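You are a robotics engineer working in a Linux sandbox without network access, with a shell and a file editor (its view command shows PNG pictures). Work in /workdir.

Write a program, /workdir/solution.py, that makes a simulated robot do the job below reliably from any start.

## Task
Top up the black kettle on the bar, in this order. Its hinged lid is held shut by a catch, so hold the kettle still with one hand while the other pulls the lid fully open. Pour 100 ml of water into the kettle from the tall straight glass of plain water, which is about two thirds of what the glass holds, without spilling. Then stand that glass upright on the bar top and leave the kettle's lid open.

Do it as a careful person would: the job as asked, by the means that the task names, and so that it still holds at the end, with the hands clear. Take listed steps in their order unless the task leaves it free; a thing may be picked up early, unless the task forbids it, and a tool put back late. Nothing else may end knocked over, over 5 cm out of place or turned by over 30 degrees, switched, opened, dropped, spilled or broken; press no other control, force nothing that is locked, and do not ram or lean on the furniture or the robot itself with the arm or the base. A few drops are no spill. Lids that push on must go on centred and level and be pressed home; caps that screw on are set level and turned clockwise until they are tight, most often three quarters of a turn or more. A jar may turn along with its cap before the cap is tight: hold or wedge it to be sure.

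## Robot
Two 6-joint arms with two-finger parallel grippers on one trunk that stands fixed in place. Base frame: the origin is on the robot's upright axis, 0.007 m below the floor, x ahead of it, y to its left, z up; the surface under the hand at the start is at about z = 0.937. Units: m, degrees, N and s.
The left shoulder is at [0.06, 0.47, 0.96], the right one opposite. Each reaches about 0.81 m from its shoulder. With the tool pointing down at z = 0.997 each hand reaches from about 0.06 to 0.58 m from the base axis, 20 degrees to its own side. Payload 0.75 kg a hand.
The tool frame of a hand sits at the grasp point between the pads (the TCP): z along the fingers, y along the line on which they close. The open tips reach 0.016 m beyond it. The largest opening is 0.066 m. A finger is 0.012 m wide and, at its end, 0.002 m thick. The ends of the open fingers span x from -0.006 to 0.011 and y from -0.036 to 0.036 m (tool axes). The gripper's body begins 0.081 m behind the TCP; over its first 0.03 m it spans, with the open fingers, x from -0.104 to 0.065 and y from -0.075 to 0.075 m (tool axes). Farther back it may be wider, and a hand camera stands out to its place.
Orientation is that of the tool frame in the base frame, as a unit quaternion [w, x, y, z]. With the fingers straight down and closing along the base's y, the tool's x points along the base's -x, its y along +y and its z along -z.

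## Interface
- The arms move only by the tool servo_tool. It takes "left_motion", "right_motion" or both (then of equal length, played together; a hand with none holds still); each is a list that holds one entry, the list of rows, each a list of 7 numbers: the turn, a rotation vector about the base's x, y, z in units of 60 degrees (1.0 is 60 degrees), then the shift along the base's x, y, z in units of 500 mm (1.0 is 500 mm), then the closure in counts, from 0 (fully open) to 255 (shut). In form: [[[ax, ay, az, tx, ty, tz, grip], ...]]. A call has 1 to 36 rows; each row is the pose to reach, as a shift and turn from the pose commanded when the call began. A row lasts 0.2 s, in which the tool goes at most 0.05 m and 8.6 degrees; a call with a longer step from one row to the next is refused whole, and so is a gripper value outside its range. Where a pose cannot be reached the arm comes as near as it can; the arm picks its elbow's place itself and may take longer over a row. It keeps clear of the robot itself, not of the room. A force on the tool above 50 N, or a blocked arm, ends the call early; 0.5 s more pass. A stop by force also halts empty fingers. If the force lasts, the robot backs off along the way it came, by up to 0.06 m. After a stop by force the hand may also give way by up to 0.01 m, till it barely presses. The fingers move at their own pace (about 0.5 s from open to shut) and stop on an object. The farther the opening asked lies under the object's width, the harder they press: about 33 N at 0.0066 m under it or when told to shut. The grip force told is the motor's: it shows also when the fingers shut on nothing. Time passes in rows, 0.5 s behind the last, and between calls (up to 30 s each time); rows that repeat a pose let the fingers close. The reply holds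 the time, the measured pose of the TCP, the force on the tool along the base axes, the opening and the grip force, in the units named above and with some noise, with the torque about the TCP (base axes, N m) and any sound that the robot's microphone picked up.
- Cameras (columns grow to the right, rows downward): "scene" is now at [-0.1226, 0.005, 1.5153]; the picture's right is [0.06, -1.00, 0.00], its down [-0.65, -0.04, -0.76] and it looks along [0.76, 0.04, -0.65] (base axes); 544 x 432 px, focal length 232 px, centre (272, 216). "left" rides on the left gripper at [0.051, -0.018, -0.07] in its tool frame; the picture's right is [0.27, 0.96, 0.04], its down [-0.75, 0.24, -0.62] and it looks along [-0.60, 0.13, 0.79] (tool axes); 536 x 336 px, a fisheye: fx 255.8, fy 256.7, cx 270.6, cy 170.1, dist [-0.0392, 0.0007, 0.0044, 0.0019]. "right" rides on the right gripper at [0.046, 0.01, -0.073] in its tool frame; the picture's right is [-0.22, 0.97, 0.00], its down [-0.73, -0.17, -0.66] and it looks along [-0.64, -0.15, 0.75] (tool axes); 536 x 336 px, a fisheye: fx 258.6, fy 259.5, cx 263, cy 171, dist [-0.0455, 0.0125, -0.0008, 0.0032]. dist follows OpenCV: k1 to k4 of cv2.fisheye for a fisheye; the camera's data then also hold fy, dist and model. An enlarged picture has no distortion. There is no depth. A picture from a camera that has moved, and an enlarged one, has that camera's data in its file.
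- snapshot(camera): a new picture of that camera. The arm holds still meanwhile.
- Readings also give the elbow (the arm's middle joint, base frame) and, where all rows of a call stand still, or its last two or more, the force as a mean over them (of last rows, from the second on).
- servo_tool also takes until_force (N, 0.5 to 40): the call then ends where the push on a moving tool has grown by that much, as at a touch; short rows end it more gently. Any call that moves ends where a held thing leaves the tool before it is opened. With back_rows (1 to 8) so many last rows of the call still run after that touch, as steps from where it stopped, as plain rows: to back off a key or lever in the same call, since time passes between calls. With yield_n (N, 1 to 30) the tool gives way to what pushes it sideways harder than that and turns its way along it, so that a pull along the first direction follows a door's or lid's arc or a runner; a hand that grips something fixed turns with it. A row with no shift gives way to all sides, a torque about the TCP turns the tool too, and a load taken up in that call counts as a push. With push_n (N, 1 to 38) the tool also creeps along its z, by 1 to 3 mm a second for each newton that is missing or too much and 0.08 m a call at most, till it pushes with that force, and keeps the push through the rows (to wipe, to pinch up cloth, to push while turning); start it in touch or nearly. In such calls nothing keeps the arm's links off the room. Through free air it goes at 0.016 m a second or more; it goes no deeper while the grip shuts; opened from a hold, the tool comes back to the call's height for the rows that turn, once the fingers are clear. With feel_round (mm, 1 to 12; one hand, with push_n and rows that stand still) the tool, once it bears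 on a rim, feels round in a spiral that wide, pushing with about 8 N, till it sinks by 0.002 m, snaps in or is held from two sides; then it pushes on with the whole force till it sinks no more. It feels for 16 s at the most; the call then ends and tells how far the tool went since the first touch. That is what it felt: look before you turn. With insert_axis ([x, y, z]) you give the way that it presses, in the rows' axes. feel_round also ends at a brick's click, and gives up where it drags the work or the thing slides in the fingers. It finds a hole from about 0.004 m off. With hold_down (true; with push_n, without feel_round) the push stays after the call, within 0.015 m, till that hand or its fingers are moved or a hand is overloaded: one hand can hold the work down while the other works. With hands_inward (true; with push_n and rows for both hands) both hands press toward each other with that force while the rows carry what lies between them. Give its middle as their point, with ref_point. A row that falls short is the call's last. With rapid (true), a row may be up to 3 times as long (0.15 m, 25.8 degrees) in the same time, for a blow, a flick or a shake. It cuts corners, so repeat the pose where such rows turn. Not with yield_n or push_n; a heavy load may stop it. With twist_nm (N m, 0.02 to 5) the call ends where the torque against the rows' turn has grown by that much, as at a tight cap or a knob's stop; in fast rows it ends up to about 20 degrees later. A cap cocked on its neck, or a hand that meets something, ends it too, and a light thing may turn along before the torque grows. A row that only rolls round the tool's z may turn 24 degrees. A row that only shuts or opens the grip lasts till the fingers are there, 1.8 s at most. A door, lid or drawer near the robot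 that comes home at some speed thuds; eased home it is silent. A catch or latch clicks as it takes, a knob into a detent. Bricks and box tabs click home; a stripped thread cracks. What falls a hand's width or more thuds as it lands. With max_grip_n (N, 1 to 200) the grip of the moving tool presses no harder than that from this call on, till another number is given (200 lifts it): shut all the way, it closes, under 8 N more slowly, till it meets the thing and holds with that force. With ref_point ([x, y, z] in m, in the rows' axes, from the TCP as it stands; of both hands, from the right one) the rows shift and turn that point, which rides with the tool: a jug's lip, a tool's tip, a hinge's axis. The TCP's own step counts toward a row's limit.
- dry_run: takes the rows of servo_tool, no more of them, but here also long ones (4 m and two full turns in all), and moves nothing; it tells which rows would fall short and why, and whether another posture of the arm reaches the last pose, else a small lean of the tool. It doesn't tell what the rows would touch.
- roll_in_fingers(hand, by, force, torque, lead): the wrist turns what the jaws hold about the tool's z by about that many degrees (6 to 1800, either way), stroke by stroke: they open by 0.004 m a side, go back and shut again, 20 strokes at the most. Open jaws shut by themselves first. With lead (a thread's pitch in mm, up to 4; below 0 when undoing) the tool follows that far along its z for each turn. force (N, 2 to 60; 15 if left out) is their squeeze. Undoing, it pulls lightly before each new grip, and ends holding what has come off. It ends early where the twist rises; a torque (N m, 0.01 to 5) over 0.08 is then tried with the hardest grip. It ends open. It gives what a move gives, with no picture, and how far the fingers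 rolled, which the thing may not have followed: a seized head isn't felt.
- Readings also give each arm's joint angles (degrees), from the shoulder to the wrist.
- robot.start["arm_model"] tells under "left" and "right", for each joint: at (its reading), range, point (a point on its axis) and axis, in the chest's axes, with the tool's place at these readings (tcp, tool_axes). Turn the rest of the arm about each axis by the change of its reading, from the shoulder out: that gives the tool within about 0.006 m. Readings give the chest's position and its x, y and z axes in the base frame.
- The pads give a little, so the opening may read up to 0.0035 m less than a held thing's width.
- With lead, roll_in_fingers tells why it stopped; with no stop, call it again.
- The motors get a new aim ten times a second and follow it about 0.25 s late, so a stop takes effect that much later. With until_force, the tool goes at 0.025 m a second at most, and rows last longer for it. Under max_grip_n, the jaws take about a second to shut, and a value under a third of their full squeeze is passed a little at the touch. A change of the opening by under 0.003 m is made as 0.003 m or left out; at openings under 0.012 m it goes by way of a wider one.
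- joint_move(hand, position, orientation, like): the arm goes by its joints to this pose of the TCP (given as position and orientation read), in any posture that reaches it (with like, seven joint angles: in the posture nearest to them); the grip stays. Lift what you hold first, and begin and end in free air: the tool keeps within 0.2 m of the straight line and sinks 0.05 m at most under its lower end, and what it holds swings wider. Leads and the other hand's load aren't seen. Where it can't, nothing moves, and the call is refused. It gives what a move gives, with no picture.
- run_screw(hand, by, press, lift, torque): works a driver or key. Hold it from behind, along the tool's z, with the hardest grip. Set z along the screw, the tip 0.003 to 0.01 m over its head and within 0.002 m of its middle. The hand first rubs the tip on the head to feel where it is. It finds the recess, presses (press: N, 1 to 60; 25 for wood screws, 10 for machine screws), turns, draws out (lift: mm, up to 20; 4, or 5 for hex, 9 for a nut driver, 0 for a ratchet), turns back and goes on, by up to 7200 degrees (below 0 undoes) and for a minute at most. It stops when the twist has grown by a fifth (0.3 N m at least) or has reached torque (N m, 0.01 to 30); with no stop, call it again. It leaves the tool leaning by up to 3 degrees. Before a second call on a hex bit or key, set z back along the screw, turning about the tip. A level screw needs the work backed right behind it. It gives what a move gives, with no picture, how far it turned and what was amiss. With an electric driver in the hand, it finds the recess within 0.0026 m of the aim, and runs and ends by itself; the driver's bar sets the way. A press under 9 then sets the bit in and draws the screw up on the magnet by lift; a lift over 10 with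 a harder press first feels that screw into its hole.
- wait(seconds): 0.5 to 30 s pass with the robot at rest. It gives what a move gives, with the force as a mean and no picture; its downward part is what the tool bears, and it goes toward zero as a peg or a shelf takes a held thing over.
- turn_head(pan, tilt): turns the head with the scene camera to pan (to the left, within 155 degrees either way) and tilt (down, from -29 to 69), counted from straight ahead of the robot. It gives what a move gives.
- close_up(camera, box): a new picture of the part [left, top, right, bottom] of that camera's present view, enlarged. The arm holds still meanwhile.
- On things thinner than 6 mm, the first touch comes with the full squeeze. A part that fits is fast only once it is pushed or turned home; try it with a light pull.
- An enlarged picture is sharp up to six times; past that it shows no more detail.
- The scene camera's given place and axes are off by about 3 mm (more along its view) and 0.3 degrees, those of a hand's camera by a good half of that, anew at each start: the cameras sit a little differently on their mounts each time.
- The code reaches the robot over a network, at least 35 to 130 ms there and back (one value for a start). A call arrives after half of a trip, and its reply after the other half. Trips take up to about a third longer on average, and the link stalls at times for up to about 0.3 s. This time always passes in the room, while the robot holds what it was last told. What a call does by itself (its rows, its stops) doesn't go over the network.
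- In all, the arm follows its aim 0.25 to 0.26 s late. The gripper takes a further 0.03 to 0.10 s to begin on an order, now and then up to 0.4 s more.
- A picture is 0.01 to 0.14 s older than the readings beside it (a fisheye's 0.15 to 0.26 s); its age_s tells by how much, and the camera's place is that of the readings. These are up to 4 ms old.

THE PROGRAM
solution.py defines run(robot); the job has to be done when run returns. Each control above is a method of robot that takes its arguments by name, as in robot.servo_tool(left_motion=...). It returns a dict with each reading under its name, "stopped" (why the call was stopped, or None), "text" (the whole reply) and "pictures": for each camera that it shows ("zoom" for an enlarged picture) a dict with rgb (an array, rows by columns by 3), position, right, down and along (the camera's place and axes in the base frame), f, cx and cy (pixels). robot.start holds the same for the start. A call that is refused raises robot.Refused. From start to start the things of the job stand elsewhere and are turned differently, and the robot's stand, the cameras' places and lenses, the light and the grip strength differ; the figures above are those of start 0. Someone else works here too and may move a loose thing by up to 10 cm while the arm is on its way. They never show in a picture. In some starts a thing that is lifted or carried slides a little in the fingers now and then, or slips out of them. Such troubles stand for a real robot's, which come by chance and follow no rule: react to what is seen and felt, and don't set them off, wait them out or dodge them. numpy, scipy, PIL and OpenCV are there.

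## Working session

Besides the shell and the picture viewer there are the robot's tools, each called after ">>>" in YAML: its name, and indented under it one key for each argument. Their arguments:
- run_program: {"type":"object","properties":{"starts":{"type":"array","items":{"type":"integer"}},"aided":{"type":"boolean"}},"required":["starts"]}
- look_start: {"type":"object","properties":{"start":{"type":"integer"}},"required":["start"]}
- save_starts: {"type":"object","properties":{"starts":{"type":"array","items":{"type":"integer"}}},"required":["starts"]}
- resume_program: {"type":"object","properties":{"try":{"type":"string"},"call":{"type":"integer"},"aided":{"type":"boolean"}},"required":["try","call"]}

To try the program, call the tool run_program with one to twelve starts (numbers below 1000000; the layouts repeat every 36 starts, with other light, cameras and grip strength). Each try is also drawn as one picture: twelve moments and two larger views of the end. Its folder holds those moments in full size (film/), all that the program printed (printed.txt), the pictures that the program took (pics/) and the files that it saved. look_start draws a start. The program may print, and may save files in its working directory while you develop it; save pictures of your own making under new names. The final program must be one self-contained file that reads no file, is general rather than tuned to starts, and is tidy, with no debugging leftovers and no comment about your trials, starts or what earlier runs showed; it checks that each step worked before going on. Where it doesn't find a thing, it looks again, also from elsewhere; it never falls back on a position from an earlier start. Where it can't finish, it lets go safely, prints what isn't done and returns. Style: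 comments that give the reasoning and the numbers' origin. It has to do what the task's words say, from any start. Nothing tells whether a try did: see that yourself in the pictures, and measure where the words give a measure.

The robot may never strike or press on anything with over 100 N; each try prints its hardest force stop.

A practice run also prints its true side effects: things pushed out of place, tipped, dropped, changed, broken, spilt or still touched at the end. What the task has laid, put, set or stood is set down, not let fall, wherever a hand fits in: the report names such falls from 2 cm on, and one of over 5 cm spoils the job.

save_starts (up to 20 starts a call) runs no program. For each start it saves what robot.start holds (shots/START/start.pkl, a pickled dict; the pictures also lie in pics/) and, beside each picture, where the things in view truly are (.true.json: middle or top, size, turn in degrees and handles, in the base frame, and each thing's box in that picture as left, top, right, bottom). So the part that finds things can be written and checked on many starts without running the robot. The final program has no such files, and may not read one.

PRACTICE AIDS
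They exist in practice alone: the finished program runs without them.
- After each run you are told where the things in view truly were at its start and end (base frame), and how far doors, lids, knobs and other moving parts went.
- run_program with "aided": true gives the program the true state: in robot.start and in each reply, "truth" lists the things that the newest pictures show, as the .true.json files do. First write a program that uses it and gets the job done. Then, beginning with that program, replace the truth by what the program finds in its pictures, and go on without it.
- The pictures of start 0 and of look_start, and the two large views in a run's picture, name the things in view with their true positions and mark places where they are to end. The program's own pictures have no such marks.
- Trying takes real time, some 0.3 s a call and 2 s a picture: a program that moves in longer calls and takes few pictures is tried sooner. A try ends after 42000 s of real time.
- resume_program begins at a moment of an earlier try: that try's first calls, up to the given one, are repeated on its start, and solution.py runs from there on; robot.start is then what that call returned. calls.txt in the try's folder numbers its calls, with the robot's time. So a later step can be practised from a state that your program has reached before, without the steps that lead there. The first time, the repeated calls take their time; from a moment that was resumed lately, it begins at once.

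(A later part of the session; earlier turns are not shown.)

```bash
cd /workdir && cat src/65_find.py src/80_eyes.py dev/spy.py dev/trace.py dev/v.py; ls dev runs
```

```text
# ---------------------------------------------------------------- finding things in pictures

def bar_shape(_eye):
    """Those edges of the 45 mm thick slab that stand out from what lies behind them."""
    x, y = BAR_HALF
    edges = (((-x, -y, -0.045), (-x, y, -0.045), -X - Z), ((-x, y, 0), (0.15, y, 0), Y),
             ((-x, -y, 0), (0, -y, 0), -Y), ((x, -0.2, 0), (x, 0.4, 0), X))
    return np.concatenate([outline_rows(np.linspace(a, b, int(100 * norm(np.subtract(b, a)))), out, STEP)
                           for a, b, out in edges])


def fit_bar(view):
    """The bar's Fit. Its height is the task's rough figure till the kettle's foot tells better."""
    x, y, angle = grid(np.arange(0.5, 0.95, 0.015), np.arange(-0.7, 0.7, 0.025), np.arange(-16, 17, 2) * DEG)
    poses = shift(x, y, 0.93) @ turn(Z, angle)
    marks = np.concatenate([view.match(bar_shape(None)[::4], part, 3.0) for part in np.array_split(poses, 8)])
    return fit(view, bar_shape, poses[np.argmax(marks)], freedoms([0.015, 0.02, 0], [0, 0, 1.5]), 300)


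def likely_places(view, bar, shape, count):
    """The poses on the bar at which a round thing's outline fits best."""
    x, y = np.meshgrid(np.arange(-0.35, 0.24, 0.007), np.arange(-0.5, 0.56, 0.007), indexing="ij")
    spots = carry(bar, np.stack([x, y, 0 * x], -1))
    poses = pose(at=spots) @ turn(Z, bearing(spots - view.eye))
    marks = np.zeros(x.shape)
    for i, j in zip(*grid(range(0, x.shape[0], 12), range(0, x.shape[1], 12))):
        patch = np.s_[i:i + 12, j:j + 12]  # small enough for one outline to do for all of it
        middle = poses[patch][tuple(np.array(x[patch].shape) // 2)]
        if view.shows(carry(middle, 0.07 * Z)):
            scale = round(0.007 * view.picture["f"] / norm(place(middle) - view.eye) + 0.5) / 2
            outline = view.visible(shape, middle, 3 * scale)
            if len(outline) >= 20:
                marks[patch] = view.match(outline, poses[patch], scale)
    peaks = (marks == ndimage.maximum_filter(marks, 9)) & (marks > 0)
    return poses[peaks][np.argsort(-marks[peaks])[:count]]


def along_sight(view, T, spread):
    """The row for fit() that moves a thing at pose T along the line of sight."""
    return [np.r_[spread * unit(carry(inverse(T), view.eye) - 0.1 * Z), 0, 0, 0]]


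def fit_kettle(view, guess, depth):
    """The kettle's best Fit near a place, however it is turned, and the lid's angle: left
    alone, the lid is either down or fully open. `depth` is the doubt along the line of sight."""
    def near(shape, T, aside, angle, tries):
        freedom = np.r_[freedoms([aside, aside, 0], [0, 0, angle]), along_sight(view, T, depth)]
        return fit(view, shape, T, freedom, tries)

    poses, found = near(round_kettle_shape, guess, 0.015, 0, 600).pose @ turn(Z, np.arange(0, 360, 8) * DEG), []
    for lid in (0.0, FULLY_OPEN):
        support = np.array([judged(view, kettle_shape(lid), T, 2.0).support for T in poses])
        peaks = np.flatnonzero(support == ndimage.maximum_filter1d(support, 3, mode="wrap"))
        found += [(near(kettle_shape(lid), poses[i], 0.003, 5, 200), lid)
                  for i in peaks[np.argsort(-support[peaks])[:3]]]
    best, lid = max(found, key=lambda pair: pair[0].support)
    return near(kettle_shape(lid), best.pose, 0.003, 3, 1200), lid


def read_level(view, T):
    """The water's height on the axis of a glass at pose T."""
    levels = np.arange(GLASS_FLOOR + 0.005, 0.1, 0.0003)
    return max(levels, key=lambda level: judged(view, level_shape(level, T[2, :3]), T, 1.4).support)


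def fit_glass(view, guess):
    """The standing glass's best Fit near a place, and its water level."""
    freedom = freedoms([0.008, 0.008, 0.001], 0)
    spot = fit(view, glass_shape(None), guess, freedom, 400).pose
    level = read_level(view, spot)
    return fit(view, glass_shape(level), spot, freedom / 3, 200), level


# ---------------------------------------------------------------- keeping an eye on the room
GOOD_MARK = 0.48  # right fits get 0.55 to 0.85, outlines on the wrong thing stay under 0.45


def box(low, high):
    return np.stack(grid(*zip(low, high)), -1)


EXTENT = {"kettle": box((-0.05, -0.15, -0.01), (0.05, 0.15, 0.3)),
          "glass": box((-0.04, -0.07, -0.01), (0.04, 0.07, 0.16))}


class Eyes:
    """Takes pictures and brings the room, the arms' offsets and the load up to date."""

    def __init__(self, robot, room, arms):
        self.robot, self.room, self.arms = robot, room, arms
        self.scene = View(robot.start["pictures"]["scene"])

    def turn_head(self, pan):
        self.robot.turn_head(pan=pan, tilt=38)
        self.scene = View(self.robot.snapshot(camera="scene")["pictures"]["scene"])

    def cover(self, thing, looking=None):
        """The function that tells which points of a thing neither an arm nor the kettle hides."""
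        balls = (arm.balls(arm.q) for arm in self.arms if arm is not looking)
        centres, radii = (np.concatenate(part) for part in zip(*balls))
        kettle, lid = self.room.kettle, self.room.lid

        def unhidden(points, eye):
            rays = unit(points - eye)
            along = np.clip(rays @ (centres - eye).T, 0, norm(points - eye)[:, None])
            free = np.all(norm(eye + along[..., None] * rays[:, None] - centres) > radii, 1)
            if thing == "kettle" or kettle is None:
                return free
            return free & in_sight(points, eye, lambda p: to_kettle(carry(inverse(kettle), p), lid), -0.002)
        return unhidden

    def enlarge(self, thing, points):
        """The View of the least part of the scene that holds these points."""
        at, size = self.scene.pixels(points), self.scene.size
        half = size / 2 * np.clip((np.ptp(at, axis=0) / size).max(), 1 / 6, 0.7)
        middle = np.clip((at.min(0) + at.max(0)) / 2, half, size - half)
        reply = self.robot.close_up(camera="scene", box=np.r_[middle - half, middle + half].round().tolist())
        return View(reply["pictures"]["zoom"], self.cover(thing))

    def close_up(self, thing, T):
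        return self.enlarge(thing, place(T) + EXTENT[thing])

    def shape(self, thing):
        return kettle_shape(self.room.lid) if thing == "kettle" else glass_shape(self.room.level)

    def share_shown(self, view, thing, T):
        """The share of a thing's outline that lies in the picture and is not hidden."""
        points = carry(T, self.shape(thing)(carry(inverse(T), view.eye))[:, :3])
        return np.mean(view.shows(points) & self.cover(thing)(points, view.eye))

    def find_bar(self):
        for pan in (None, 0, -25, 25):
            if pan is not None:
                self.turn_head(pan)
            found = fit_bar(self.scene)
            if found.mark > GOOD_MARK:
                self.room.bar = found.pose
                return
        raise Trouble("the bar is not to be seen")

    def recognise(self, view, thing, guess):
        """Whether the thing shows near the guess; if so, the room takes it in."""
        room = self.room
        if thing == "glass":
            found, level = fit_glass(view, guess)
            if found.mark > GOOD_MARK:
                room.glass, room.level = pose(at=place(found.pose)), level
        else:  # its size in the picture also tells the height of the bar, the first time
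            found, lid = fit_kettle(view, guess, 0.012 if room.kettle is None else 0.0005)
            if found.mark > GOOD_MARK:
                room.kettle, room.lid, room.bar[2, 3] = found.pose, lid, found.pose[2, 3]
        return found.mark > GOOD_MARK

    def shows_at(self, thing, guess):
        return (self.share_shown(self.scene, thing, guess) > 0.6
                and self.recognise(self.close_up(thing, guess), thing, guess))

    def guesses(self, view, thing):
        shape = round_kettle_shape if thing == "kettle" else self.shape(thing)
        fits = [fit(view, shape, guess, freedoms([0.006, 0.006, 0.003], 0), 200)
                for guess in likely_places(view, self.room.bar, shape, 8)]
        return [found.pose for found in sorted(fits, key=lambda found: -found.support)[:2] if found.mark > 0.3]

    def search(self, thing):
        """Go over the bar in three enlarged parts; returns whether the thing was found."""
        for middle in (-0.05, 0.3, -0.35) if thing == "kettle" else (0.2, -0.1, -0.35):
            part = box((-0.34, middle - 0.28, 0), (0.1, middle + 0.28, 0.2))
            view = self.enlarge(thing, carry(self.room.bar, part))
            if any(self.shows_at(thing, guess) for guess in self.guesses(view, thing)):
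                return True
        return False

    def search_from(self, arm, thing):
        """Look for the thing with a hand's camera; returns whether it was found."""
        if thing == "glass":
            self.aim_at(arm, "kettle")
        view = arm.view(self.cover(thing, arm))
        return any(self.shows_at(thing, guess) or self.recognise(view, thing, guess)
                   for guess in self.guesses(view, thing))

    def check_kettle(self):
        """Make sure that the kettle stands as it did, as far as the hands let it be seen."""
        room = self.room
        if self.share_shown(self.scene, "kettle", room.kettle) > 0.35:
            found = fit(self.close_up("kettle", room.kettle), self.shape("kettle"), room.kettle,
                        freedoms([0.004, 0.004, 0], [0, 0, 3]))
            if found.mark < GOOD_MARK or norm(place(found.pose) - place(room.kettle)) > 0.015:
                raise Trouble("the kettle does not stand as it did")
            room.kettle = found.pose

    def aim_at(self, arm, thing):
        """Correct an arm's readings by how its camera sees a thing; returns whether it did.

        The kettle is the landmark. The glass shows its place better from close by than from
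        the head, so there most of a sideways miss is put down to the glass.
        """
        view, T = arm.view(self.cover(thing, arm)), getattr(self.room, thing)
        loose = 0.008 if thing == "glass" else 0.001
        freedom = np.r_[arm.freedom(T), freedoms([loose, loose, 0], 0)]
        found = max((fit(view, self.shape(thing), T, width * freedom) for width in (0.8, 1.6)),
                    key=lambda found: found.support)
        if found.mark < GOOD_MARK + 0.04:
            return False
        in_tool, middle = inverse(arm.tool) @ found.pose, shift(z=0.06) if thing == "glass" else shift(0.03, 0, 0.17)
        turns = np.array([1, 1, 1e5] if thing == "glass" else [0.5, 0.5, 1]) * DEG
        arm.calibrate(T @ middle, found.pose @ middle, np.r_[loose, loose, 0.001, turns])
        if thing == "glass":
            self.room.glass = shift(*(place(arm.tool @ in_tool @ middle) - place(T))[:2]) @ T
        return True

    def gauge(self, arm):
        """See whether the held glass has slid in the fingers; returns its water level."""
        view, T = arm.view(), arm.tool @ arm.load
        freedom = freedoms([0.003, 0.0015, 0.004], [0.7, 2, 0], GRIP_HEIGHT * Z)
        found = max((fit(view, held_glass_shape, T, width * freedom) for width in (1, 3)),
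                    key=lambda found: found.support)
        if found.mark < GOOD_MARK:
            raise Trouble("the glass does not sit in the hand as it should")
        ends = np.outer([0, GLASS_HEIGHT], Z)
        if norm(carry(found.pose, ends) - carry(T, ends)).max() > 0.003:  # more than the fit's noise
            arm.load = inverse(arm.tool) @ found.pose
        return read_level(view, found.pose)


import pickle as _pk
_print=print
def log(*a):
    with np.printoptions(precision=4,suppress=True,linewidth=250), open('log.txt','a') as f: _print(*a,file=f)
def fm(a,k=1): return '['+' '.join(f'{x:.{k}f}' for x in np.ravel(a))+']'
class Spy:
    def __init__(s,r):
        s.r=r; s.start=r.start; s.Refused=r.Refused; s.n=0; s.truth={}; s.last={}; s.all=[]; s.note('start',{},r.start)
    def note(s,name,kw,r):
        s.last.update({k:v for k,v in r.items() if k.startswith(('left_','right_'))})
        for t in r.get('truth',[]): s.truth[t['name']]=t
        s.all.append((name,{k:v for k,v in r.items() if k!='pictures'},dict(s.truth),dict(s.last)))
        if name in('servo_tool','joint_move'):
            h=kw.get('hand') or ('left' if 'left_motion' in kw else 'right')
            x={k:v for k,v in r.items() if not k.startswith(('left_','right_','chest','head','left joints','right joints')) and 'mean' not in k and k not in('time','text','pictures','truth','stopped')}
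            log(f"  #{s.n} {h[0]} t{r['time']}",fm(r[h+'_position'],3),'F',fm(r[h+'_contact_force'],0),'gap',r[h+'_finger_gap'],r[h+'_finger_force'],r['stopped'] or '',x or '')
    def __getattr__(s,name):
        def f(**kw):
            s.n+=1; r=getattr(s.r,name)(**kw); s.note(name,kw,r); return r
        return f
    def K(s):
        k=s.truth['kettle']; return shift(*k['centre'][:2],k['foot_top_z'][0])@turn(Z,k['yaw']*DEG)@shift(-0.0305)
    def G(s):
        k=s.truth['tall glass']; return shift(*k['centre'][:2],k['foot_top_z'][0])
    def zoom(s,P,z=4,tag=''):
        p=s.start['pictures']['scene'] if not hasattr(s,'_sc') or callable(s._sc) else s._sc
        u=View(p).pixels(np.array(P)); w=np.array([272,216])/z; u=np.clip(u,w,[544,432]-w)
        r=s.close_up(camera='scene',box=[int(round(x)) for x in (*(u-w),*(u+w))]); s.tell(tag); return r['pictures']['zoom']
    def tell(s,tag=''):
        if 'kettle' not in s.truth: return
        k=s.truth['kettle']; g=s.truth.get('tall glass',{})
        log('TRUTH',tag,'K',k['centre'],k['yaw'],k['tilt'],'lid',s.truth['kettle lid']['now'],'G',g.get('centre'),g.get('tilt'))
    def save(s): _pk.dump(s.all,open('log.pkl','wb'))
import time as _t, traceback as _tb
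PICS=[]; S=None; J=None; OUT=[]
def _wrap(owner,name,after=None,before=None):
    f=owner[name] if isinstance(owner,dict) else getattr(owner,name)
    def g(*a,**k):
        if before: before(*a,**k)
        r=f(*a,**k)
        if after: after(r,*a,**k)
        return r
    owner.__setitem__(name,g) if isinstance(owner,dict) else setattr(owner,name,g)
_last=[]
_wrap(globals(),'fit',lambda r,v,sh,g,fr,*a:_last.append((r,v,g,fr)))
def _d(D): return fm(np.r_[place(D)*1e3,bearing(D[:3,0])/DEG],0)
def _err(thing):
    r=J.room
    if thing=='kettle' and 'kettle' in S.truth and r.kettle is not None: return fm(np.r_[(place(r.kettle)-place(S.K()))*1e3,bearing((inverse(S.K())@r.kettle)[:3,0])/DEG],0)+f" lid {r.lid/DEG:.0f}/{S.truth['kettle lid']['now']} tilt {S.truth['kettle']['tilt']}"
    if thing=='glass' and r.glass is not None: return (fm((place(r.glass)-place(S.G()))*1e3,0) if 'tall glass' in S.truth else '')+f' level {r.level*1e3:.1f}'
    return _d(r.kettle)+f' lid {r.lid/DEG:.0f}' if thing=='kettle' and r.kettle is not None else ''
def _keep(tag,n,text,**k):
    if not _last: return log(tag,'no look')
    f,v,g,fr=max(_last[-n:],key=lambda x:x[0].support); r=J.room; pic=dict(v.picture); pic['rgb']=cv2.imencode('.png',pic['rgb'])[1]
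    log(f'P{len(PICS)}',tag,[round(x[0].mark,2) for x in _last[-n:]],round(f.support),text)
    PICS.append(dict(tag=tag,pic=pic,fit=tuple(f),guess=g,freedom=fr,room=dict(vars(r)),truth=dict(S.truth),tools=[a.tool for a in J.arms],gaps=[a.gap for a in J.arms],balls=[a.balls(a.q) for a in J.arms],**k)); _last.clear()
_wrap(Eyes,'recognise',lambda r,e,v,th,g:_keep('rec '+th,1,f'{r} '+_err(th)))
_wrap(Eyes,'guesses',lambda r,e,v,th:_keep('guess '+th,8,''),lambda *a:_last.clear())
_wrap(Eyes,'aim_at',lambda r,e,a,th:_keep('aim '+th,2,f'{r} {a.side} {fm(a.offsets[:6]/DEG)} {fm(a.offsets[6:]*1e3)} '+(_err(th) if th=='glass' else ''),side=a.side))
def _guard(name,fn):
    f=getattr(Eyes,name)
    def g(*a):
        _last.clear(); r=None
        try: r=f(*a); return r
        finally: fn(r,*a)
    setattr(Eyes,name,g)
_guard('check_kettle',lambda r,e:_keep('check',1,_err('kettle')))
def _g(r,e,a):
    f,v,g,fr=max(_last[-2:],key=lambda x:x[0].support); D=inverse(g)@f.pose; G=a.tool@a.load; t=S.truth.get('tall glass',{})
    _keep('gauge',2,f"level {(r or 0)*1e3:.1f} slip {fm((carry(D,GRIP_HEIGHT*Z)-GRIP_HEIGHT*Z)*1e3)} {fm(rotvec(D)/DEG)} tilt {np.arccos(min(1,G[2,2]))/DEG:.1f}/{t.get('tilt')} "+(fm((carry(G,.075*Z)-t['centre'])*1e3,0) if t else ''),side=a.side,level=r)
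_guard('gauge',_g)
def desc(G): return f"({bearing(G[:3,2])/DEG%360:.0f},{-np.arcsin(G[2,2])/DEG:.0f},z{G[2,3]:.2f})"
_goal=[]
def _lead(j,w,b):
    if w: D=w.poses[-3]@inverse(w.poses[3]); _goal[:]=[j.room.kettle@D]; log('LEAD',w.arm.side,desc(w.poses[3]),round(w.merit,2),_d(D)); OUT.append(f'{w.arm.side[0]}{bearing(D[:3,0])/DEG:.0f}')
_wrap(Job,'lead',None,_lead)
def _sv(r,j):
    if _goal: log('SLID err',_d(inverse(_goal.pop())@j.room.kettle))
_wrap(Job,'survey',_sv)
_wrap(Job,'open_lid',None,lambda j,h,p:(OUT.append('O'),log('OPEN',h.arm.side,desc(h.poses[3]),round(h.merit,2),desc(p.poses[3]),round(p.merit,2))))
_lv=[]
_wrap(Job,'fill',None,lambda j,w:(OUT.append('P'+w.arm.side[0]),_lv.append(j.room.level),log('FILL',w.arm.side,desc(w.poses[3]),round(w.merit,2))))
_wrap(Job,'pour',None,lambda j,a,st:log('POUR',fm(st[:2]/DEG,0),st[2]))
def _w(r,a,sec):
    if sec>=3:
        G=a.tool@a.load
        if S.truth: S.zoom(carry(G,.12*Z),4)
        log('TIPPED',round(np.arccos(G[2,2])/DEG,1),'lip',fm(carry(inverse(J.room.kettle)@G,.15*Z)*1e3,0))
_wrap(Arm,'wait',_w)

def print(*a): log(*a); _print(*a)
def run(robot):
    global S,J
    S=Spy(robot); J=Job(S)
    try: J.work()
    except Exception: print([l[:150] for l in _tb.format_exc().splitlines() if '^^' not in l][-7:])
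    finally:
        print(*OUT,fm(np.array(J.levels)*1e3),'scene',fm(np.array(_lv[:1]+[J.room.level])*1e3)); _pk.dump(PICS,open('pics.pkl','wb'))
"""v.py run idx... : draw logged pictures"""
import pickle,glob,sys,time
for f in sorted(glob.glob('src/*.py')): exec(open(f).read())
exec('def draw('+open('dev/common.py').read().split('def draw(')[1])
np.set_printoptions(linewidth=200,suppress=True,precision=1,legacy='1.25')
def load(run):
    P=pickle.load(open(glob.glob(f'runs/{run}/pics.pkl')[-1],'rb'))
    return P
class _A:
    def __init__(s,b): s.b=b; s.q=0
    def balls(s,q): return s.b
def mk(p):
    pic=dict(p['pic']); pic['rgb']=cv2.imdecode(pic['rgb'],1); r=Room(); vars(r).update(p['room'])
    e=Eyes.__new__(Eyes); e.room=r; e.arms=[_A(b) for b in p['balls']]; th='glass' if 'glass' in p['tag'] or p['tag']=='gauge' else 'kettle'
    if pic.get('model')=='fisheye':
        i=int(np.argmin([norm(place(t)-pic['position']) for t in p['tools']])); c=e.cover(th,e.arms[i]); tool,gap=p['tools'][i],p['gaps'][i]
        def un(points,eye):
            steps=np.minimum(np.arange(0.02,0.125,0.004)[:,None],norm(points-eye)); rays=carry(inverse(tool),eye+steps[...,None]*unit(points-eye))
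            return (to_fingers(rays,gap).min(0)>0.003)&(c(points,eye) if p['tag']!='gauge' else True)
    else: un=e.cover(th)
    return View(pic,un),(held_glass_shape if p['tag']=='gauge' else e.shape(th)),r
if __name__=='__main__':
    P=load(sys.argv[1]); ims=[]
    for i in sys.argv[2:]:
        p=P[int(i)]; v,sh,r=mk(p); T=p['fit'][0]; im=draw(v,sh,T,1)
        if p.get('level'): draw(v,level_shape(p['level'],T[2,:3]),T,1,im=im,col=(255,255,0))
        ims.append(im)
    sheet(ims,min(len(ims),2 if len(ims)==4 else 3))
dev:
a2.py
b1.py
ba.py
bot.py
common.py
e1.py
e2.py
e3.py
f1.py
f2.py
f3.py
f4.py
f5.py
f6.py
fake.py
g1.py
g2.py
g3.py
g4.py
g5.py
job0.py
kfit.pkl
kin.py
kmodel.py
lay.py
layouts.pkl
p1.py
p2.py
p3.py
p4.py
p5.py
par.pkl
r1.py
ref.pkl
s1.py
sim.py
spy.py
t1.py
t2.py
t3.py
t4.py
t5.py
t6.py
t7.py
t8.py
trace.py
v.py

runs:
002_start1
004_start2
004_start7
004_start8
005_start22
006_start22
006_start58
007_start0
007_start1
007_start24
007_start4
007_start6
007_start8
008_start3
009_start3
010_start3
011_start26
011_start9
012_start3
013_start19
014_start19
015_start10
015_start24
016_start10
016_start24
017_start10
017_start24
018_start24
019_start24
```

```bash
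cd /workdir && cat dev/t8.py && cat runs/019_start24/log.txt | head -60; ls runs/018_start24 runs/019_start24 runs/017_start24 runs/014_start19 runs/011_start26; grep -n 'FILL' -A22 runs/017_start24/log.txt | cut -c1-150
```

```text
def run(robot):
    rd=dict(robot.start); rd.update(robot.wait(seconds=.5))
    robot.start['pictures']=dict(right=robot.snapshot(camera='right')['pictures']['right'])
    a=Arm(robot,rd,'right'); a.closure=255
    def tau():
        q=a.read_angles(); T=tool_pose('right',q); Ts=tool_pose('right',q+1e-5*np.eye(6)); Jm=np.c_[place(Ts)-place(T),rotvec(Ts@inverse(T))]/1e-5
        return Jm@np.r_[a.reading('contact_force'),a.reading('ft_torque')]
    def show(t): print(t,fm(a.read_angles()[1:3]/DEG),'err',fm((a.read_angles()-a.aim)/DEG),a.reading('position')[2],a.reading('contact_force'),a.reading('ft_torque'))
    def mv(t,d2,d3,n=8,jm=False):
        b=a.aim+np.array([0,d2,d3,0,0,0])*DEG
        try: a.jump(b) if jm else a.play(list(np.linspace(a.aim,b,n+1)[1:]))
        except Trouble as e: t+=' STOP '+str(e)[23:70]
        show(t)
    show('start'); a.aim=a.read_angles()-np.array([0,3,.5,0,0,0])*DEG; a.jump(a.aim); show('jump')
    mv('elbow',0,-4); mv('elbow',0,-4); mv('elbow',0,-4)
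    robot.close_up(camera='scene',box=[300,100,544,294])
    for i in range(6): mv('up',-1,0,3)
    mv('jm',-6,0,jm=True)
runs/011_start26:
calls.txt
film
film.png
log.pkl
log.txt
pics
pics.pkl
printed.txt
solution.py

runs/014_start19:
calls.txt
film
film.png
log.pkl
log.txt
pics
pics.pkl
printed.txt
solution.py

runs/017_start24:
calls.txt
film
film.png
log.txt
pics
pics.pkl
printed.txt
solution.py

runs/018_start24:
calls.txt
film
film.png
pics
printed.txt
solution.py

runs/019_start24:
calls.txt
film
film.png
pics
printed.txt
solution.py
83:FILL right (75,18,z0.06) 0.85
84-  #87 r t211.8 [0.525 -0.170 1.059] F [-19 -5 -3] gap 0.0661 0.2  
85-  #88 r t213.5 [0.556 -0.148 1.034] F [-14 -6 0] gap 0.0661 0.2  
86-P23 check [0.63] 234 [5 -2 -1 0] lid 82/81.9 tilt 0
87-P24 aim glass [0.51, 0.52] 53 True right [-0.1 -0.1 -0.0 1.8 -3.9 -2.6] [-1.7 -5.6 -0.3] [10 -1 -1] level 21.2
88-  #92 r t217.4 [0.572 -0.101 1.017] F [-22 -10 -2] gap 0.0661 0.1  
89-P25 aim glass [0.57, 0.56] 80 True right [-0.1 -0.1 0.0 1.9 -3.9 -2.5] [-1.7 -5.9 -1.0] [10 0 -1] level 21.2
90-  #95 r t219.9 [0.572 -0.101 1.017] F [-22 -10 -1] gap 0.0661 0.0  
91-  #96 r t220.8 [0.575 -0.090 1.015] F [-17 -8 1] gap 0.0661 0.0  
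92-  #97 r t222.7 [0.592 -0.027 0.990] F [-25 -15 -0] gap 0.0661 0.0  
93-  #98 r t223.5 [0.594 -0.026 0.994] F [-28 -13 -1] gap 0.0661 0.0  
94-  #99 r t224.2 [0.592 -0.027 0.992] F [29 16 -3] gap 0.0661 0.1  
95-  #100 r t225.4 [0.592 -0.027 0.993] F [25 14 -0] gap 0.0542 32.3  
96-  #101 r t227.2 [0.595 -0.029 1.010] F [11 7 -17] gap 0.0542 32.6  
97-P26 gauge [0.62, 0.63] 70 level 73.1 slip [1.7 -0.2 3.5] [0.0 0.5 0.0] tilt 3.3/3 [11 1 2]
98-  #104 r t230.2 [0.587 -0.034 0.994] F [-7 -4 -3] gap 0.0542 33.1 stopped in row 5 (right hand): the force on the tool passed its limit at 50 N (th
99-Trouble: the right arm stopped: stopped in row 5 (right hand): the force on the tool passed its limit at 50 N (the readings are from after the stop
100-  #105 r t231.0 [0.586 -0.035 0.992] F [6 2 0] gap 0.0542 33.3  {'stops so far': '1, the hardest at 50 N'}
101-  #106 r t232.6 [0.595 -0.029 1.009] F [11 6 -16] gap 0.0542 33.1  {'stops so far': '1, the hardest at 50 N'}
102-P27 gauge [0.63, 0.64] 74 level 72.8 slip [-0.0 0.0 0.2] [0.0 0.2 -0.0] tilt 2.6/2 [10 1 2]
103-  #109 r t235.9 [0.592 -0.029 0.994] F [29 14 -5] gap 0.0542 33.2  {'stops so far': '1, the hardest at 50 N'}
104-  #110 r t236.8 [0.593 -0.028 0.995] F [26 14 -6] gap 0.0542 32.7  {'stops so far': '1, the hardest at 50 N'}
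105-  #111 r t237.5 [0.593 -0.028 0.996] F [17 10 -9] gap 0.0542 33.5  {'stops so far': '1, the hardest at 50 N'}
--
114:FILL right (0,18,z0.06) 1.0
115-  #120 r t271.2 [0.530 -0.170 1.060] F [-20 -7 -2] gap 0.0661 0.1  {'stops so far': '1, the hardest at 50 N'}
116-  #121 r t272.6 [0.560 -0.145 1.034] F [-20 -7 -0] gap 0.0661 0.0  {'stops so far': '1, the hardest at 50 N'}
117-P29 check [0.63] 237 [5 -2 -0 0] lid 82/81.9 tilt 0
118-P30 aim glass [0.55, 0.55] 59 True right [-0.1 -0.1 -0.0 2.0 -3.8 -2.5] [-1.7 -5.6 -1.0] [9 -1 -1] level 21.2
119-  #125 r t276.4 [0.573 -0.103 1.016] F [-21 -8 -0] gap 0.0661 0.0  {'stops so far': '1, the hardest at 50 N'}
120-P31 aim glass [0.55, 0.55] 79 True right [-0.1 -0.1 0.0 2.1 -3.8 -2.4] [-1.8 -5.9 -2.0] [9 0 -1] level 21.2
121-  #128 r t278.9 [0.573 -0.103 1.016] F [-21 -9 -0] gap 0.0661 0.0  {'stops so far': '1, the hardest at 50 N'}
122-  #129 r t279.6 [0.576 -0.091 1.016] F [-21 -9 -0] gap 0.0661 0.0  {'stops so far': '1, the hardest at 50 N'}
123-  #130 r t281.8 [0.593 -0.029 0.991] F [-24 -13 -0] gap 0.0661 0.1  {'stops so far': '1, the hardest at 50 N'}
124-  #131 r t282.6 [0.595 -0.028 0.992] F [-26 -13 -1] gap 0.0661 0.1  {'stops so far': '1, the hardest at 50 N'}
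125-  #132 r t283.7 [0.594 -0.028 0.992] F [-13 -8 1] gap 0.0542 32.7  {'stops so far': '1, the hardest at 50 N'}
126-  #133 r t286.1 [0.598 -0.028 1.010] F [12 5 -17] gap 0.0542 32.9  {'stops so far': '1, the hardest at 50 N'}
127-P32 gauge [0.63, 0.65] 73 level 74.0 slip [0.3 -0.1 3.3] [0.5 -0.2 -0.0] tilt 3.0/3 [9 2 1]
128-  #136 r t289.1 [0.590 -0.032 0.996] F [-0 -1 -0] gap 0.0542 33.5 stopped in row 4 (right hand): the force on the tool passed its limit at 50 N (t
129-Trouble: the right arm stopped: stopped in row 4 (right hand): the force on the tool passed its limit at 50 N (the readings are from after the sto
130-  #137 r t289.9 [0.590 -0.033 0.996] F [-0 -1 0] gap 0.0542 32.6  {'stops so far': '2, the hardest at 50 N'}
131-  #138 r t291.5 [0.596 -0.029 1.006] F [37 19 -14] gap 0.0542 33.4  {'stops so far': '2, the hardest at 50 N'}
132-P33 gauge [0.64, 0.64] 74 level 74.0 slip [0.1 -0.0 -0.2] [-0.0 -0.1 -0.0] tilt 2.7/2 [9 1 1]
133-  #141 r t294.1 [0.597 -0.029 1.005] F [-6 -4 -2] gap 0.0542 32.7 stopped in row 3 (right hand): the force on the tool passed its limit at 50 N (t
134-Trouble: the right arm stopped: stopped in row 3 (right hand): the force on the tool passed its limit at 50 N (the readings are from after the sto
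135-  #142 r t294.9 [0.597 -0.029 1.004] F [-6 -3 -1] gap 0.0542 33.1  {'stops so far': '3, the hardest at 50 N'}
136-  #143 r t296.3 [0.597 -0.029 1.007] F [23 12 -15] gap 0.0542 33.0  {'stops so far': '3, the hardest at 50 N'}
--
173:FILL right (0,18,z0.06) 1.0
174-  #181 r t359.5 [0.537 -0.163 1.056] F [-19 -6 -2] gap 0.0661 0.0  {'stops so far': '7, the hardest at 50 N'}
175-  #182 r t360.7 [0.559 -0.147 1.035] F [-19 -8 -1] gap 0.0661 0.1  {'stops so far': '7, the hardest at 50 N'}
176-P40 check [0.63] 237 [5 -2 -0 0] lid 82/81.9 tilt 0
177-P41 aim glass [0.56, 0.56] 60 True right [-0.1 -0.1 -0.0 2.1 -3.8 -2.5] [-1.8 -5.8 -1.8] [9 -1 -1] level 21.2
178-  #186 r t364.4 [0.573 -0.102 1.018] F [-22 -10 -1] gap 0.0661 0.1  {'stops so far': '7, the hardest at 50 N'}
179-P42 aim glass [0.56, 0.55] 76 True right [-0.1 -0.1 -0.0 2.2 -3.8 -2.5] [-1.7 -6.2 -2.7] [9 1 -1] level 21.2
180-  #189 r t366.9 [0.573 -0.102 1.018] F [-21 -9 -1] gap 0.0661 0.1  {'stops so far': '7, the hardest at 50 N'}
181-  #190 r t367.7 [0.576 -0.091 1.017] F [-20 -10 -1] gap 0.0661 0.1  {'stops so far': '7, the hardest at 50 N'}
182-  #191 r t369.7 [0.592 -0.027 0.993] F [-26 -14 -0] gap 0.0661 0.1  {'stops so far': '7, the hardest at 50 N'}
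183-  #192 r t370.8 [0.594 -0.026 0.993] F [-10 -8 1] gap 0.0542 33.0  {'stops so far': '7, the hardest at 50 N'}
184-  #193 r t373.0 [0.597 -0.027 1.009] F [12 6 -17] gap 0.0542 32.7  {'stops so far': '7, the hardest at 50 N'}
185-P43 gauge [0.66, 0.66] 77 level 74.6 slip [-0.0 -0.2 2.4] [0.6 -0.6 0.0] tilt 2.8/3 [9 2 -2]
186-  #196 r t376.9 [0.576 -0.027 1.008] F [12 6 2] gap 0.0542 32.5 stopped in row 9 (right hand): the arm was blocked; the commanded pose is now the 
187-Trouble: the right arm stopped: stopped in row 9 (right hand): the arm was blocked; the commanded pose is now the measured one
188-  #197 r t377.7 [0.576 -0.028 1.006] F [8 5 2] gap 0.0542 32.6  {'stops so far': '8, the hardest at 50 N'}
189-  #198 r t379.5 [0.592 -0.029 1.006] F [-1 -1 -1] gap 0.0542 33.4 stopped in row 6 (right hand): the force on the tool passed its limit at 50 N (t
190-Trouble: the right arm stopped: stopped in row 6 (right hand): the force on the tool passed its limit at 50 N (the readings are from after the sto
191-  #199 r t380.2 [0.592 -0.030 1.003] F [9 4 1] gap 0.0542 32.8  {'stops so far': '9, the hardest at 50 N'}
192-  #200 r t381.6 [0.597 -0.029 1.011] F [35 19 -12] gap 0.0542 33.2  {'stops so far': '9, the hardest at 50 N'}
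193-P44 gauge [0.65, 0.65] 76 level 74.6 slip [-0.1 -0.2 2.0] [0.6 -0.8 -0.0] tilt 2.5/2 [9 2 -2]
194-  #203 r t384.1 [0.597 -0.029 1.007] F [-8 -4 -4] gap 0.0542 32.6 stopped in row 2 (right hand): the force on the tool passed its limit at 50 N (t
195-Trouble: the right arm stopped: stopped in row 2 (right hand): the force on the tool passed its limit at 50 N (the readings are from after the stocat: runs/019_start24/log.txt: No such file or directory
```

```bash
cd /workdir && grep -n 'FILL' -A90 runs/017_start10/log.txt | cut -c1-130; cat dev/p2.py dev/sim.py; cat dev/fake.py
```

```text
154:FILL left (5,18,z0.06) 0.99
155-  #160 l t405.0 [0.518 0.280 1.018] F [0 -1 5] gap 0.0657 0.0  
156-P30 check [0.7] 263 [4 -3 1 0] lid 82/82.0 tilt 0
157-P31 aim glass [0.64, 0.64] 79 True left [-0.2 0.1 -0.3 3.8 2.5 -1.0] [9.0 -13.8 2.7] [2 1 5] level 73.1
158-  #164 l t409.4 [0.571 0.296 1.004] F [-12 5 1] gap 0.0657 0.0  
159-P32 aim glass [0.59, 0.6] 93 True left [-0.2 0.1 -0.2 3.7 2.4 -1.1] [9.0 -13.7 3.6] [3 0 5] level 73.1
160-  #167 l t412.1 [0.571 0.296 1.004] F [-9 2 2] gap 0.0657 0.0  
161-  #168 l t413.0 [0.579 0.297 0.999] F [-12 6 1] gap 0.0657 0.0  
162-  #169 l t415.2 [0.647 0.303 0.978] F [-15 5 2] gap 0.0657 0.1  
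163-  #170 l t416.1 [0.648 0.302 0.978] F [-14 6 4] gap 0.0657 0.0  
164-  #171 l t416.9 [0.648 0.301 0.983] F [-1 0 -8] gap 0.0657 0.1  
165-  #172 l t417.8 [0.647 0.301 0.976] F [3 0 6] gap 0.0657 0.1  
166-  #173 l t418.7 [0.646 0.302 0.979] F [13 -7 -5] gap 0.0657 0.1  
167-  #174 l t419.9 [0.646 0.303 0.980] F [12 -4 -1] gap 0.0552 32.4  
168-  #175 l t421.9 [0.647 0.300 1.023] F [0 -2 -13] gap 0.0552 32.3  
169-P33 gauge [0.73, 0.74] 104 level 29.0 slip [0.2 0.4 -0.5] [0.0 -0.0 -0.0] tilt 1.4/1 [1 1 5]
170-  #178 l t431.8 [0.583 -0.016 1.107] F [-22 15 -8] gap 0.0552 32.9  
171-POUR [290 80] 0.042
172-P34 gauge [0.69, 0.69] 93 level 75.5 slip [0.2 0.3 -1.7] [0.3 -0.9 -0.0] tilt 20.2/20 [6 3 4]
173-P35 check [0.7] 262 [4 -3 1 0] lid 82/82.0 tilt 0
174-  #182 l t437.8 [0.572 -0.026 1.151] F [6 -5 -9] gap 0.0552 32.8  
175-  #183 l t438.6 [0.570 -0.025 1.161] F [6 -5 -10] gap 0.0552 33.3  
176-P36 gauge [0.78, 0.78] 115 level 71.9 slip [0.2 0.2 -1.0] [0.4 -1.0 -0.0] tilt 55.1/55 [9 4 6]
177-  #186 l t445.4 [0.557 -0.038 1.166] F [22 -27 5] gap 0.0552 32.4  
178-  #187 l t446.4 [0.555 -0.038 1.177] F [3 -3 -10] gap 0.0552 33.3  
179-TRUTH  K [0.476, -0.123, 1.022] -71.0 0 lid 82.0 G [0.536, -0.04, 1.18] 75
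180-TIPPED 75.1 lip [-9 23 280]
181-  #190 l t456.0 [0.583 -0.016 1.106] F [3 -3 4] gap 0.0552 33.2  
182-  #191 l t456.8 [0.584 -0.016 1.111] F [0 -1 -13] gap 0.0552 33.2  
183-  #192 l t457.6 [0.583 -0.014 1.123] F [13 -11 -6] gap 0.0552 32.8  
184-P37 gauge [0.67, 0.68] 92 level 53.6 slip [0.3 0.2 -0.5] [0.3 -0.3 0.0] tilt 19.7/20 [7 2 5]
185-P38 check [0.71] 271 [4 -3 1 0] lid 82/82.0 tilt 0
186-  #197 l t466.4 [0.571 -0.026 1.151] F [3 -3 -12] gap 0.0552 33.2  
187-  #198 l t467.4 [0.570 -0.025 1.167] F [10 -9 -4] gap 0.0552 32.8  
188-P39 gauge [0.77, 0.77] 114 level 66.2 slip [0.1 0.2 -0.9] [0.3 -0.9 -0.0] tilt 55.0/55 [8 3 5]
189-  #201 l t475.1 [0.553 -0.042 1.168] F [22 -29 3] gap 0.0552 32.8  
190-  #202 l t476.2 [0.551 -0.041 1.182] F [3 1 -12] gap 0.0552 33.3  
191-TRUTH  K [0.476, -0.123, 1.022] -71.0 0 lid 82.0 G [0.531, -0.044, 1.183] 79
192-TIPPED 78.9 lip [-6 17 278]
193-  #205 l t486.0 [0.584 -0.014 1.108] F [1 -2 2] gap 0.0552 33.2  
194-  #206 l t486.8 [0.583 -0.015 1.109] F [2 -1 -11] gap 0.0552 32.4  
195-  #207 l t487.6 [0.581 -0.015 1.122] F [7 -5 -8] gap 0.0552 33.0  
196-P40 gauge [0.66, 0.66] 88 level 41.3 slip [0.2 0.3 -1.0] [0.2 -0.6 -0.0] tilt 19.6/20 [6 2 4]
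197-P41 check [0.7] 264 [4 -3 1 0] lid 82/82.0 tilt 0
198-  #212 l t496.4 [0.571 -0.026 1.154] F [0 0 -12] gap 0.0552 32.9  
199-  #213 l t497.2 [0.569 -0.024 1.169] F [27 -25 7] gap 0.0552 33.5  
200-  #214 l t498.0 [0.570 -0.027 1.158] F [-1 1 1] gap 0.0552 32.6  
201-  #215 l t499.0 [0.570 -0.026 1.161] F [4 -5 -8] gap 0.0552 33.2  
202-P42 gauge [0.78, 0.79] 115 level 39.8 slip [0.1 0.2 -1.2] [0.3 -1.2 -0.0] tilt 55.1/55 [9 4 5]
203-  #218 l t506.6 [0.552 -0.042 1.169] F [16 -20 -2] gap 0.0552 33.2  
204-  #219 l t507.5 [0.551 -0.041 1.181] F [2 -1 -13] gap 0.0552 32.4  
205-TRUTH  K [0.476, -0.123, 1.022] -71.0 0 lid 81.9 G [0.531, -0.044, 1.182] 81
206-TIPPED 80.5 lip [-6 16 275]
207-  #222 l t517.5 [0.584 -0.016 1.107] F [4 -3 4] gap 0.0552 33.4  
208-  #223 l t518.5 [0.585 -0.015 1.109] F [22 -16 -2] gap 0.0552 33.4  
209-  #224 l t519.3 [0.583 -0.015 1.119] F [0 -1 -12] gap 0.0552 33.2  
210-P43 gauge [0.65, 0.65] 86 level 34.1 slip [0.3 0.2 -1.0] [0.4 -0.6 -0.0] tilt 19.9/20 [7 2 5]
211-  #228 l t531.1 [0.646 0.300 1.022] F [1 -2 2] gap 0.0552 32.5  
212-P44 gauge [0.73, 0.73] 102 level 33.5 slip [0.2 0.4 -0.6] [-0.1 -0.1 0.0] tilt 1.1/1 [1 1 5]
213-  #231 l t534.9 [0.646 0.301 0.983] F [2 0 3] gap 0.0552 32.5  
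214-  #232 l t535.8 [0.647 0.303 0.986] F [4 -2 -10] gap 0.0552 32.8  
215-  #233 l t536.8 [0.647 0.303 0.989] F [1 0 -13] gap 0.0552 33.5  
216-  #234 l t541.7 [0.646 0.301 0.980] F [4 -0 9] gap 0.0552 32.9  
217-  #235 l t542.9 [0.645 0.302 0.971] F [3 1 5] gap 0.066 0.0  
218-  #236 l t546.1 [0.549 0.295 1.004] F [13 -6 -4] gap 0.066 0.1  
219-  #237 l t554.1 [0.287 0.490 1.117] F [2 -0 -9] gap 0.066 0.0  
220-  #238 l t556.6 [0.226 0.459 1.161] F [2 -2 -8] gap 0.066 0.1  
221-P45 rec kettle [0.7] 268 True [4 -3 1 0] lid 82/81.9 tilt 0
222-P46 rec glass [0.73] 152 True [-3 -7 5] level 36.5
223-Done: about 112 ml poured.
224-r-75 O O r77 Pl [75.5 53.6 41.3 34.1] scene [73.1 36.5]
exec(open('dev/sim.py').read())
f=lambda D:f"({D[0,3]*100:.0f},{D[1,3]*100:.0f},{bearing(D[:3,0])/DEG:.0f})"
def lead(r,way,o,tag):
    D=way.poses[-3]@inverse(way.poses[3]); D[2,3]=0; r.kettle=r.kettle@D; o.append(f"{tag}{way.arm.side[0]}{f(D)}{way.merit:.1f}")
def play(r):
    o=[]; r.kettle_home=r.kettle
    for i in range(12):
        tag=''
        if r.lid==0:
            if plan_opening(r,arms,.5): r.lid=FULLY_OPEN; o.append('O'); continue
            elif not ways(r,'kettle',arms,*HANDLE_GRASPS): w=plan_spin(r,arms); tag='spin'
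            else: w=plan_move(r,arms,lambda r:plan_opening(r,arms,.7))
        elif 'P' not in o:
            w=plan_filling(r,arms,.4)
            if w: o+=['P',w.arm.side[0]]; continue
            w=plan_move(r,arms,lambda r:plan_filling(r,arms,.65))
        elif r.astray(r.kettle)>.6: w=plan_move(r,arms,lambda t:t.astray(t.kettle)<min(.85,r.astray(r.kettle)-.15)); tag='h'
        else: return o+[round(r.astray(r.kettle),1)]
        if not w: return o+['FAIL',r.astray(r.kettle)]
        lead(r,w,o,tag)
    return o+['FAIL long']
if __name__=='__main__':
  for s in L:
    r=mkroom(s); t=time.time(); o=play(r); (len(o)>6 or 'FAIL' in o) and print(s,*o,f'{time.time()-t:.0f}s',flush=True)
import pickle,glob,time,sys
for f in sorted(glob.glob('src/*.py')): exec(open(f).read())
L=pickle.load(open('dev/layouts.pkl','rb'))
class FR: start=pickle.load(open('shots/0/start.pkl','rb'))
arms=[Arm(FR,dict(FR.start),s) for s in ('left','right')]
def mkroom(s):
    r=Room(); B,r.kettle,r.glass=L[s]; r.bar=shift(.011)@B; r.bar[2,3]=r.kettle[2,3]; return r
def desc(G):
    return f"({bearing(G[:3,2])/DEG%360:.0f},{-np.arcsin(G[2,2])/DEG:.0f},z{G[2,3]:.2f})"
import pickle,sys,os
exec(open('solution.py').read()); L=pickle.load(open('dev/layouts.pkl','rb'))
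class Fake:
    class Refused(Exception): pass
    def __init__(s,n): s.start=pickle.load(open(f'/workdir/shots/{n}/start.pkl','rb')); s.r={k:v for k,v in s.start.items() if k!='pictures'}
    def close_up(s,camera,box):
        p=dict(s.start['pictures']['scene']); l,t,r,b=map(int,box); k=544/(r-l)
        p['rgb']=cv2.resize(p['rgb'][t:b,l:r],None,fx=k,fy=k,interpolation=cv2.INTER_CUBIC); p.update(f=p['f']*k,cx=(p['cx']-l)*k,cy=(p['cy']-t)*k); return {'pictures':{'zoom':p}}
    def snapshot(s,camera): return {'pictures':s.start['pictures']}
    def wait(s,seconds): return {}
def play(a,aims,**o):
    if not len(aims): return
    q=a.aim=aims[-1]; T=tool_pose(a.side,q); g=WIDE*(1-a.closure/255) or (.055 if J.engaged[-1][1]==WIDE else .018)
    a.readings.update({a.side+'_position':place(T),a.side+'_orientation':np.roll(Rotation.from_matrix(T[:3,:3]).as_quat(),1),a.side+'_joint angles':np.insert(q*SENSE[a.side]/DEG,2,0),a.side+'_finger_gap':g})
Arm.play=play; Arm.jump=lambda a,q:play(a,[q]); Arm.trail=lambda a,q,w,b:0*q
os.chdir('/tmp'); GOOD_MARK=-1; n=int(sys.argv[1]); _loc=Job.locate; lv=[.071,.071,.071,.05,.05,.034,.034]
def loc(j,th):
    if getattr(j.room,th) is None: _loc(j,th); _print(th,place(getattr(j.room,th))-place(L[n][1+(th=='glass')]))
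    if th=='kettle' and _goal: j.room.kettle=_goal[0]
    if 'O' in OUT: j.room.lid=FULLY_OPEN
Job.locate=loc; _a=Eyes.aim_at; _gg=Eyes.gauge
def aim(e,a,th): g=e.room.glass; _a(e,a,th); a.offsets*=0; e.room.glass=g; return True
def gauge(e,a): l=a.load; _gg(e,a); a.load=l; return lv.pop(0)
Eyes.aim_at=aim; Eyes.gauge=gauge; Eyes.check_kettle=lambda e:0
run(Fake(n)); _print([leeway(a.angles(lookout(J.room,a)))/DEG for a in J.arms],J.arms[0].rest/DEG)
```

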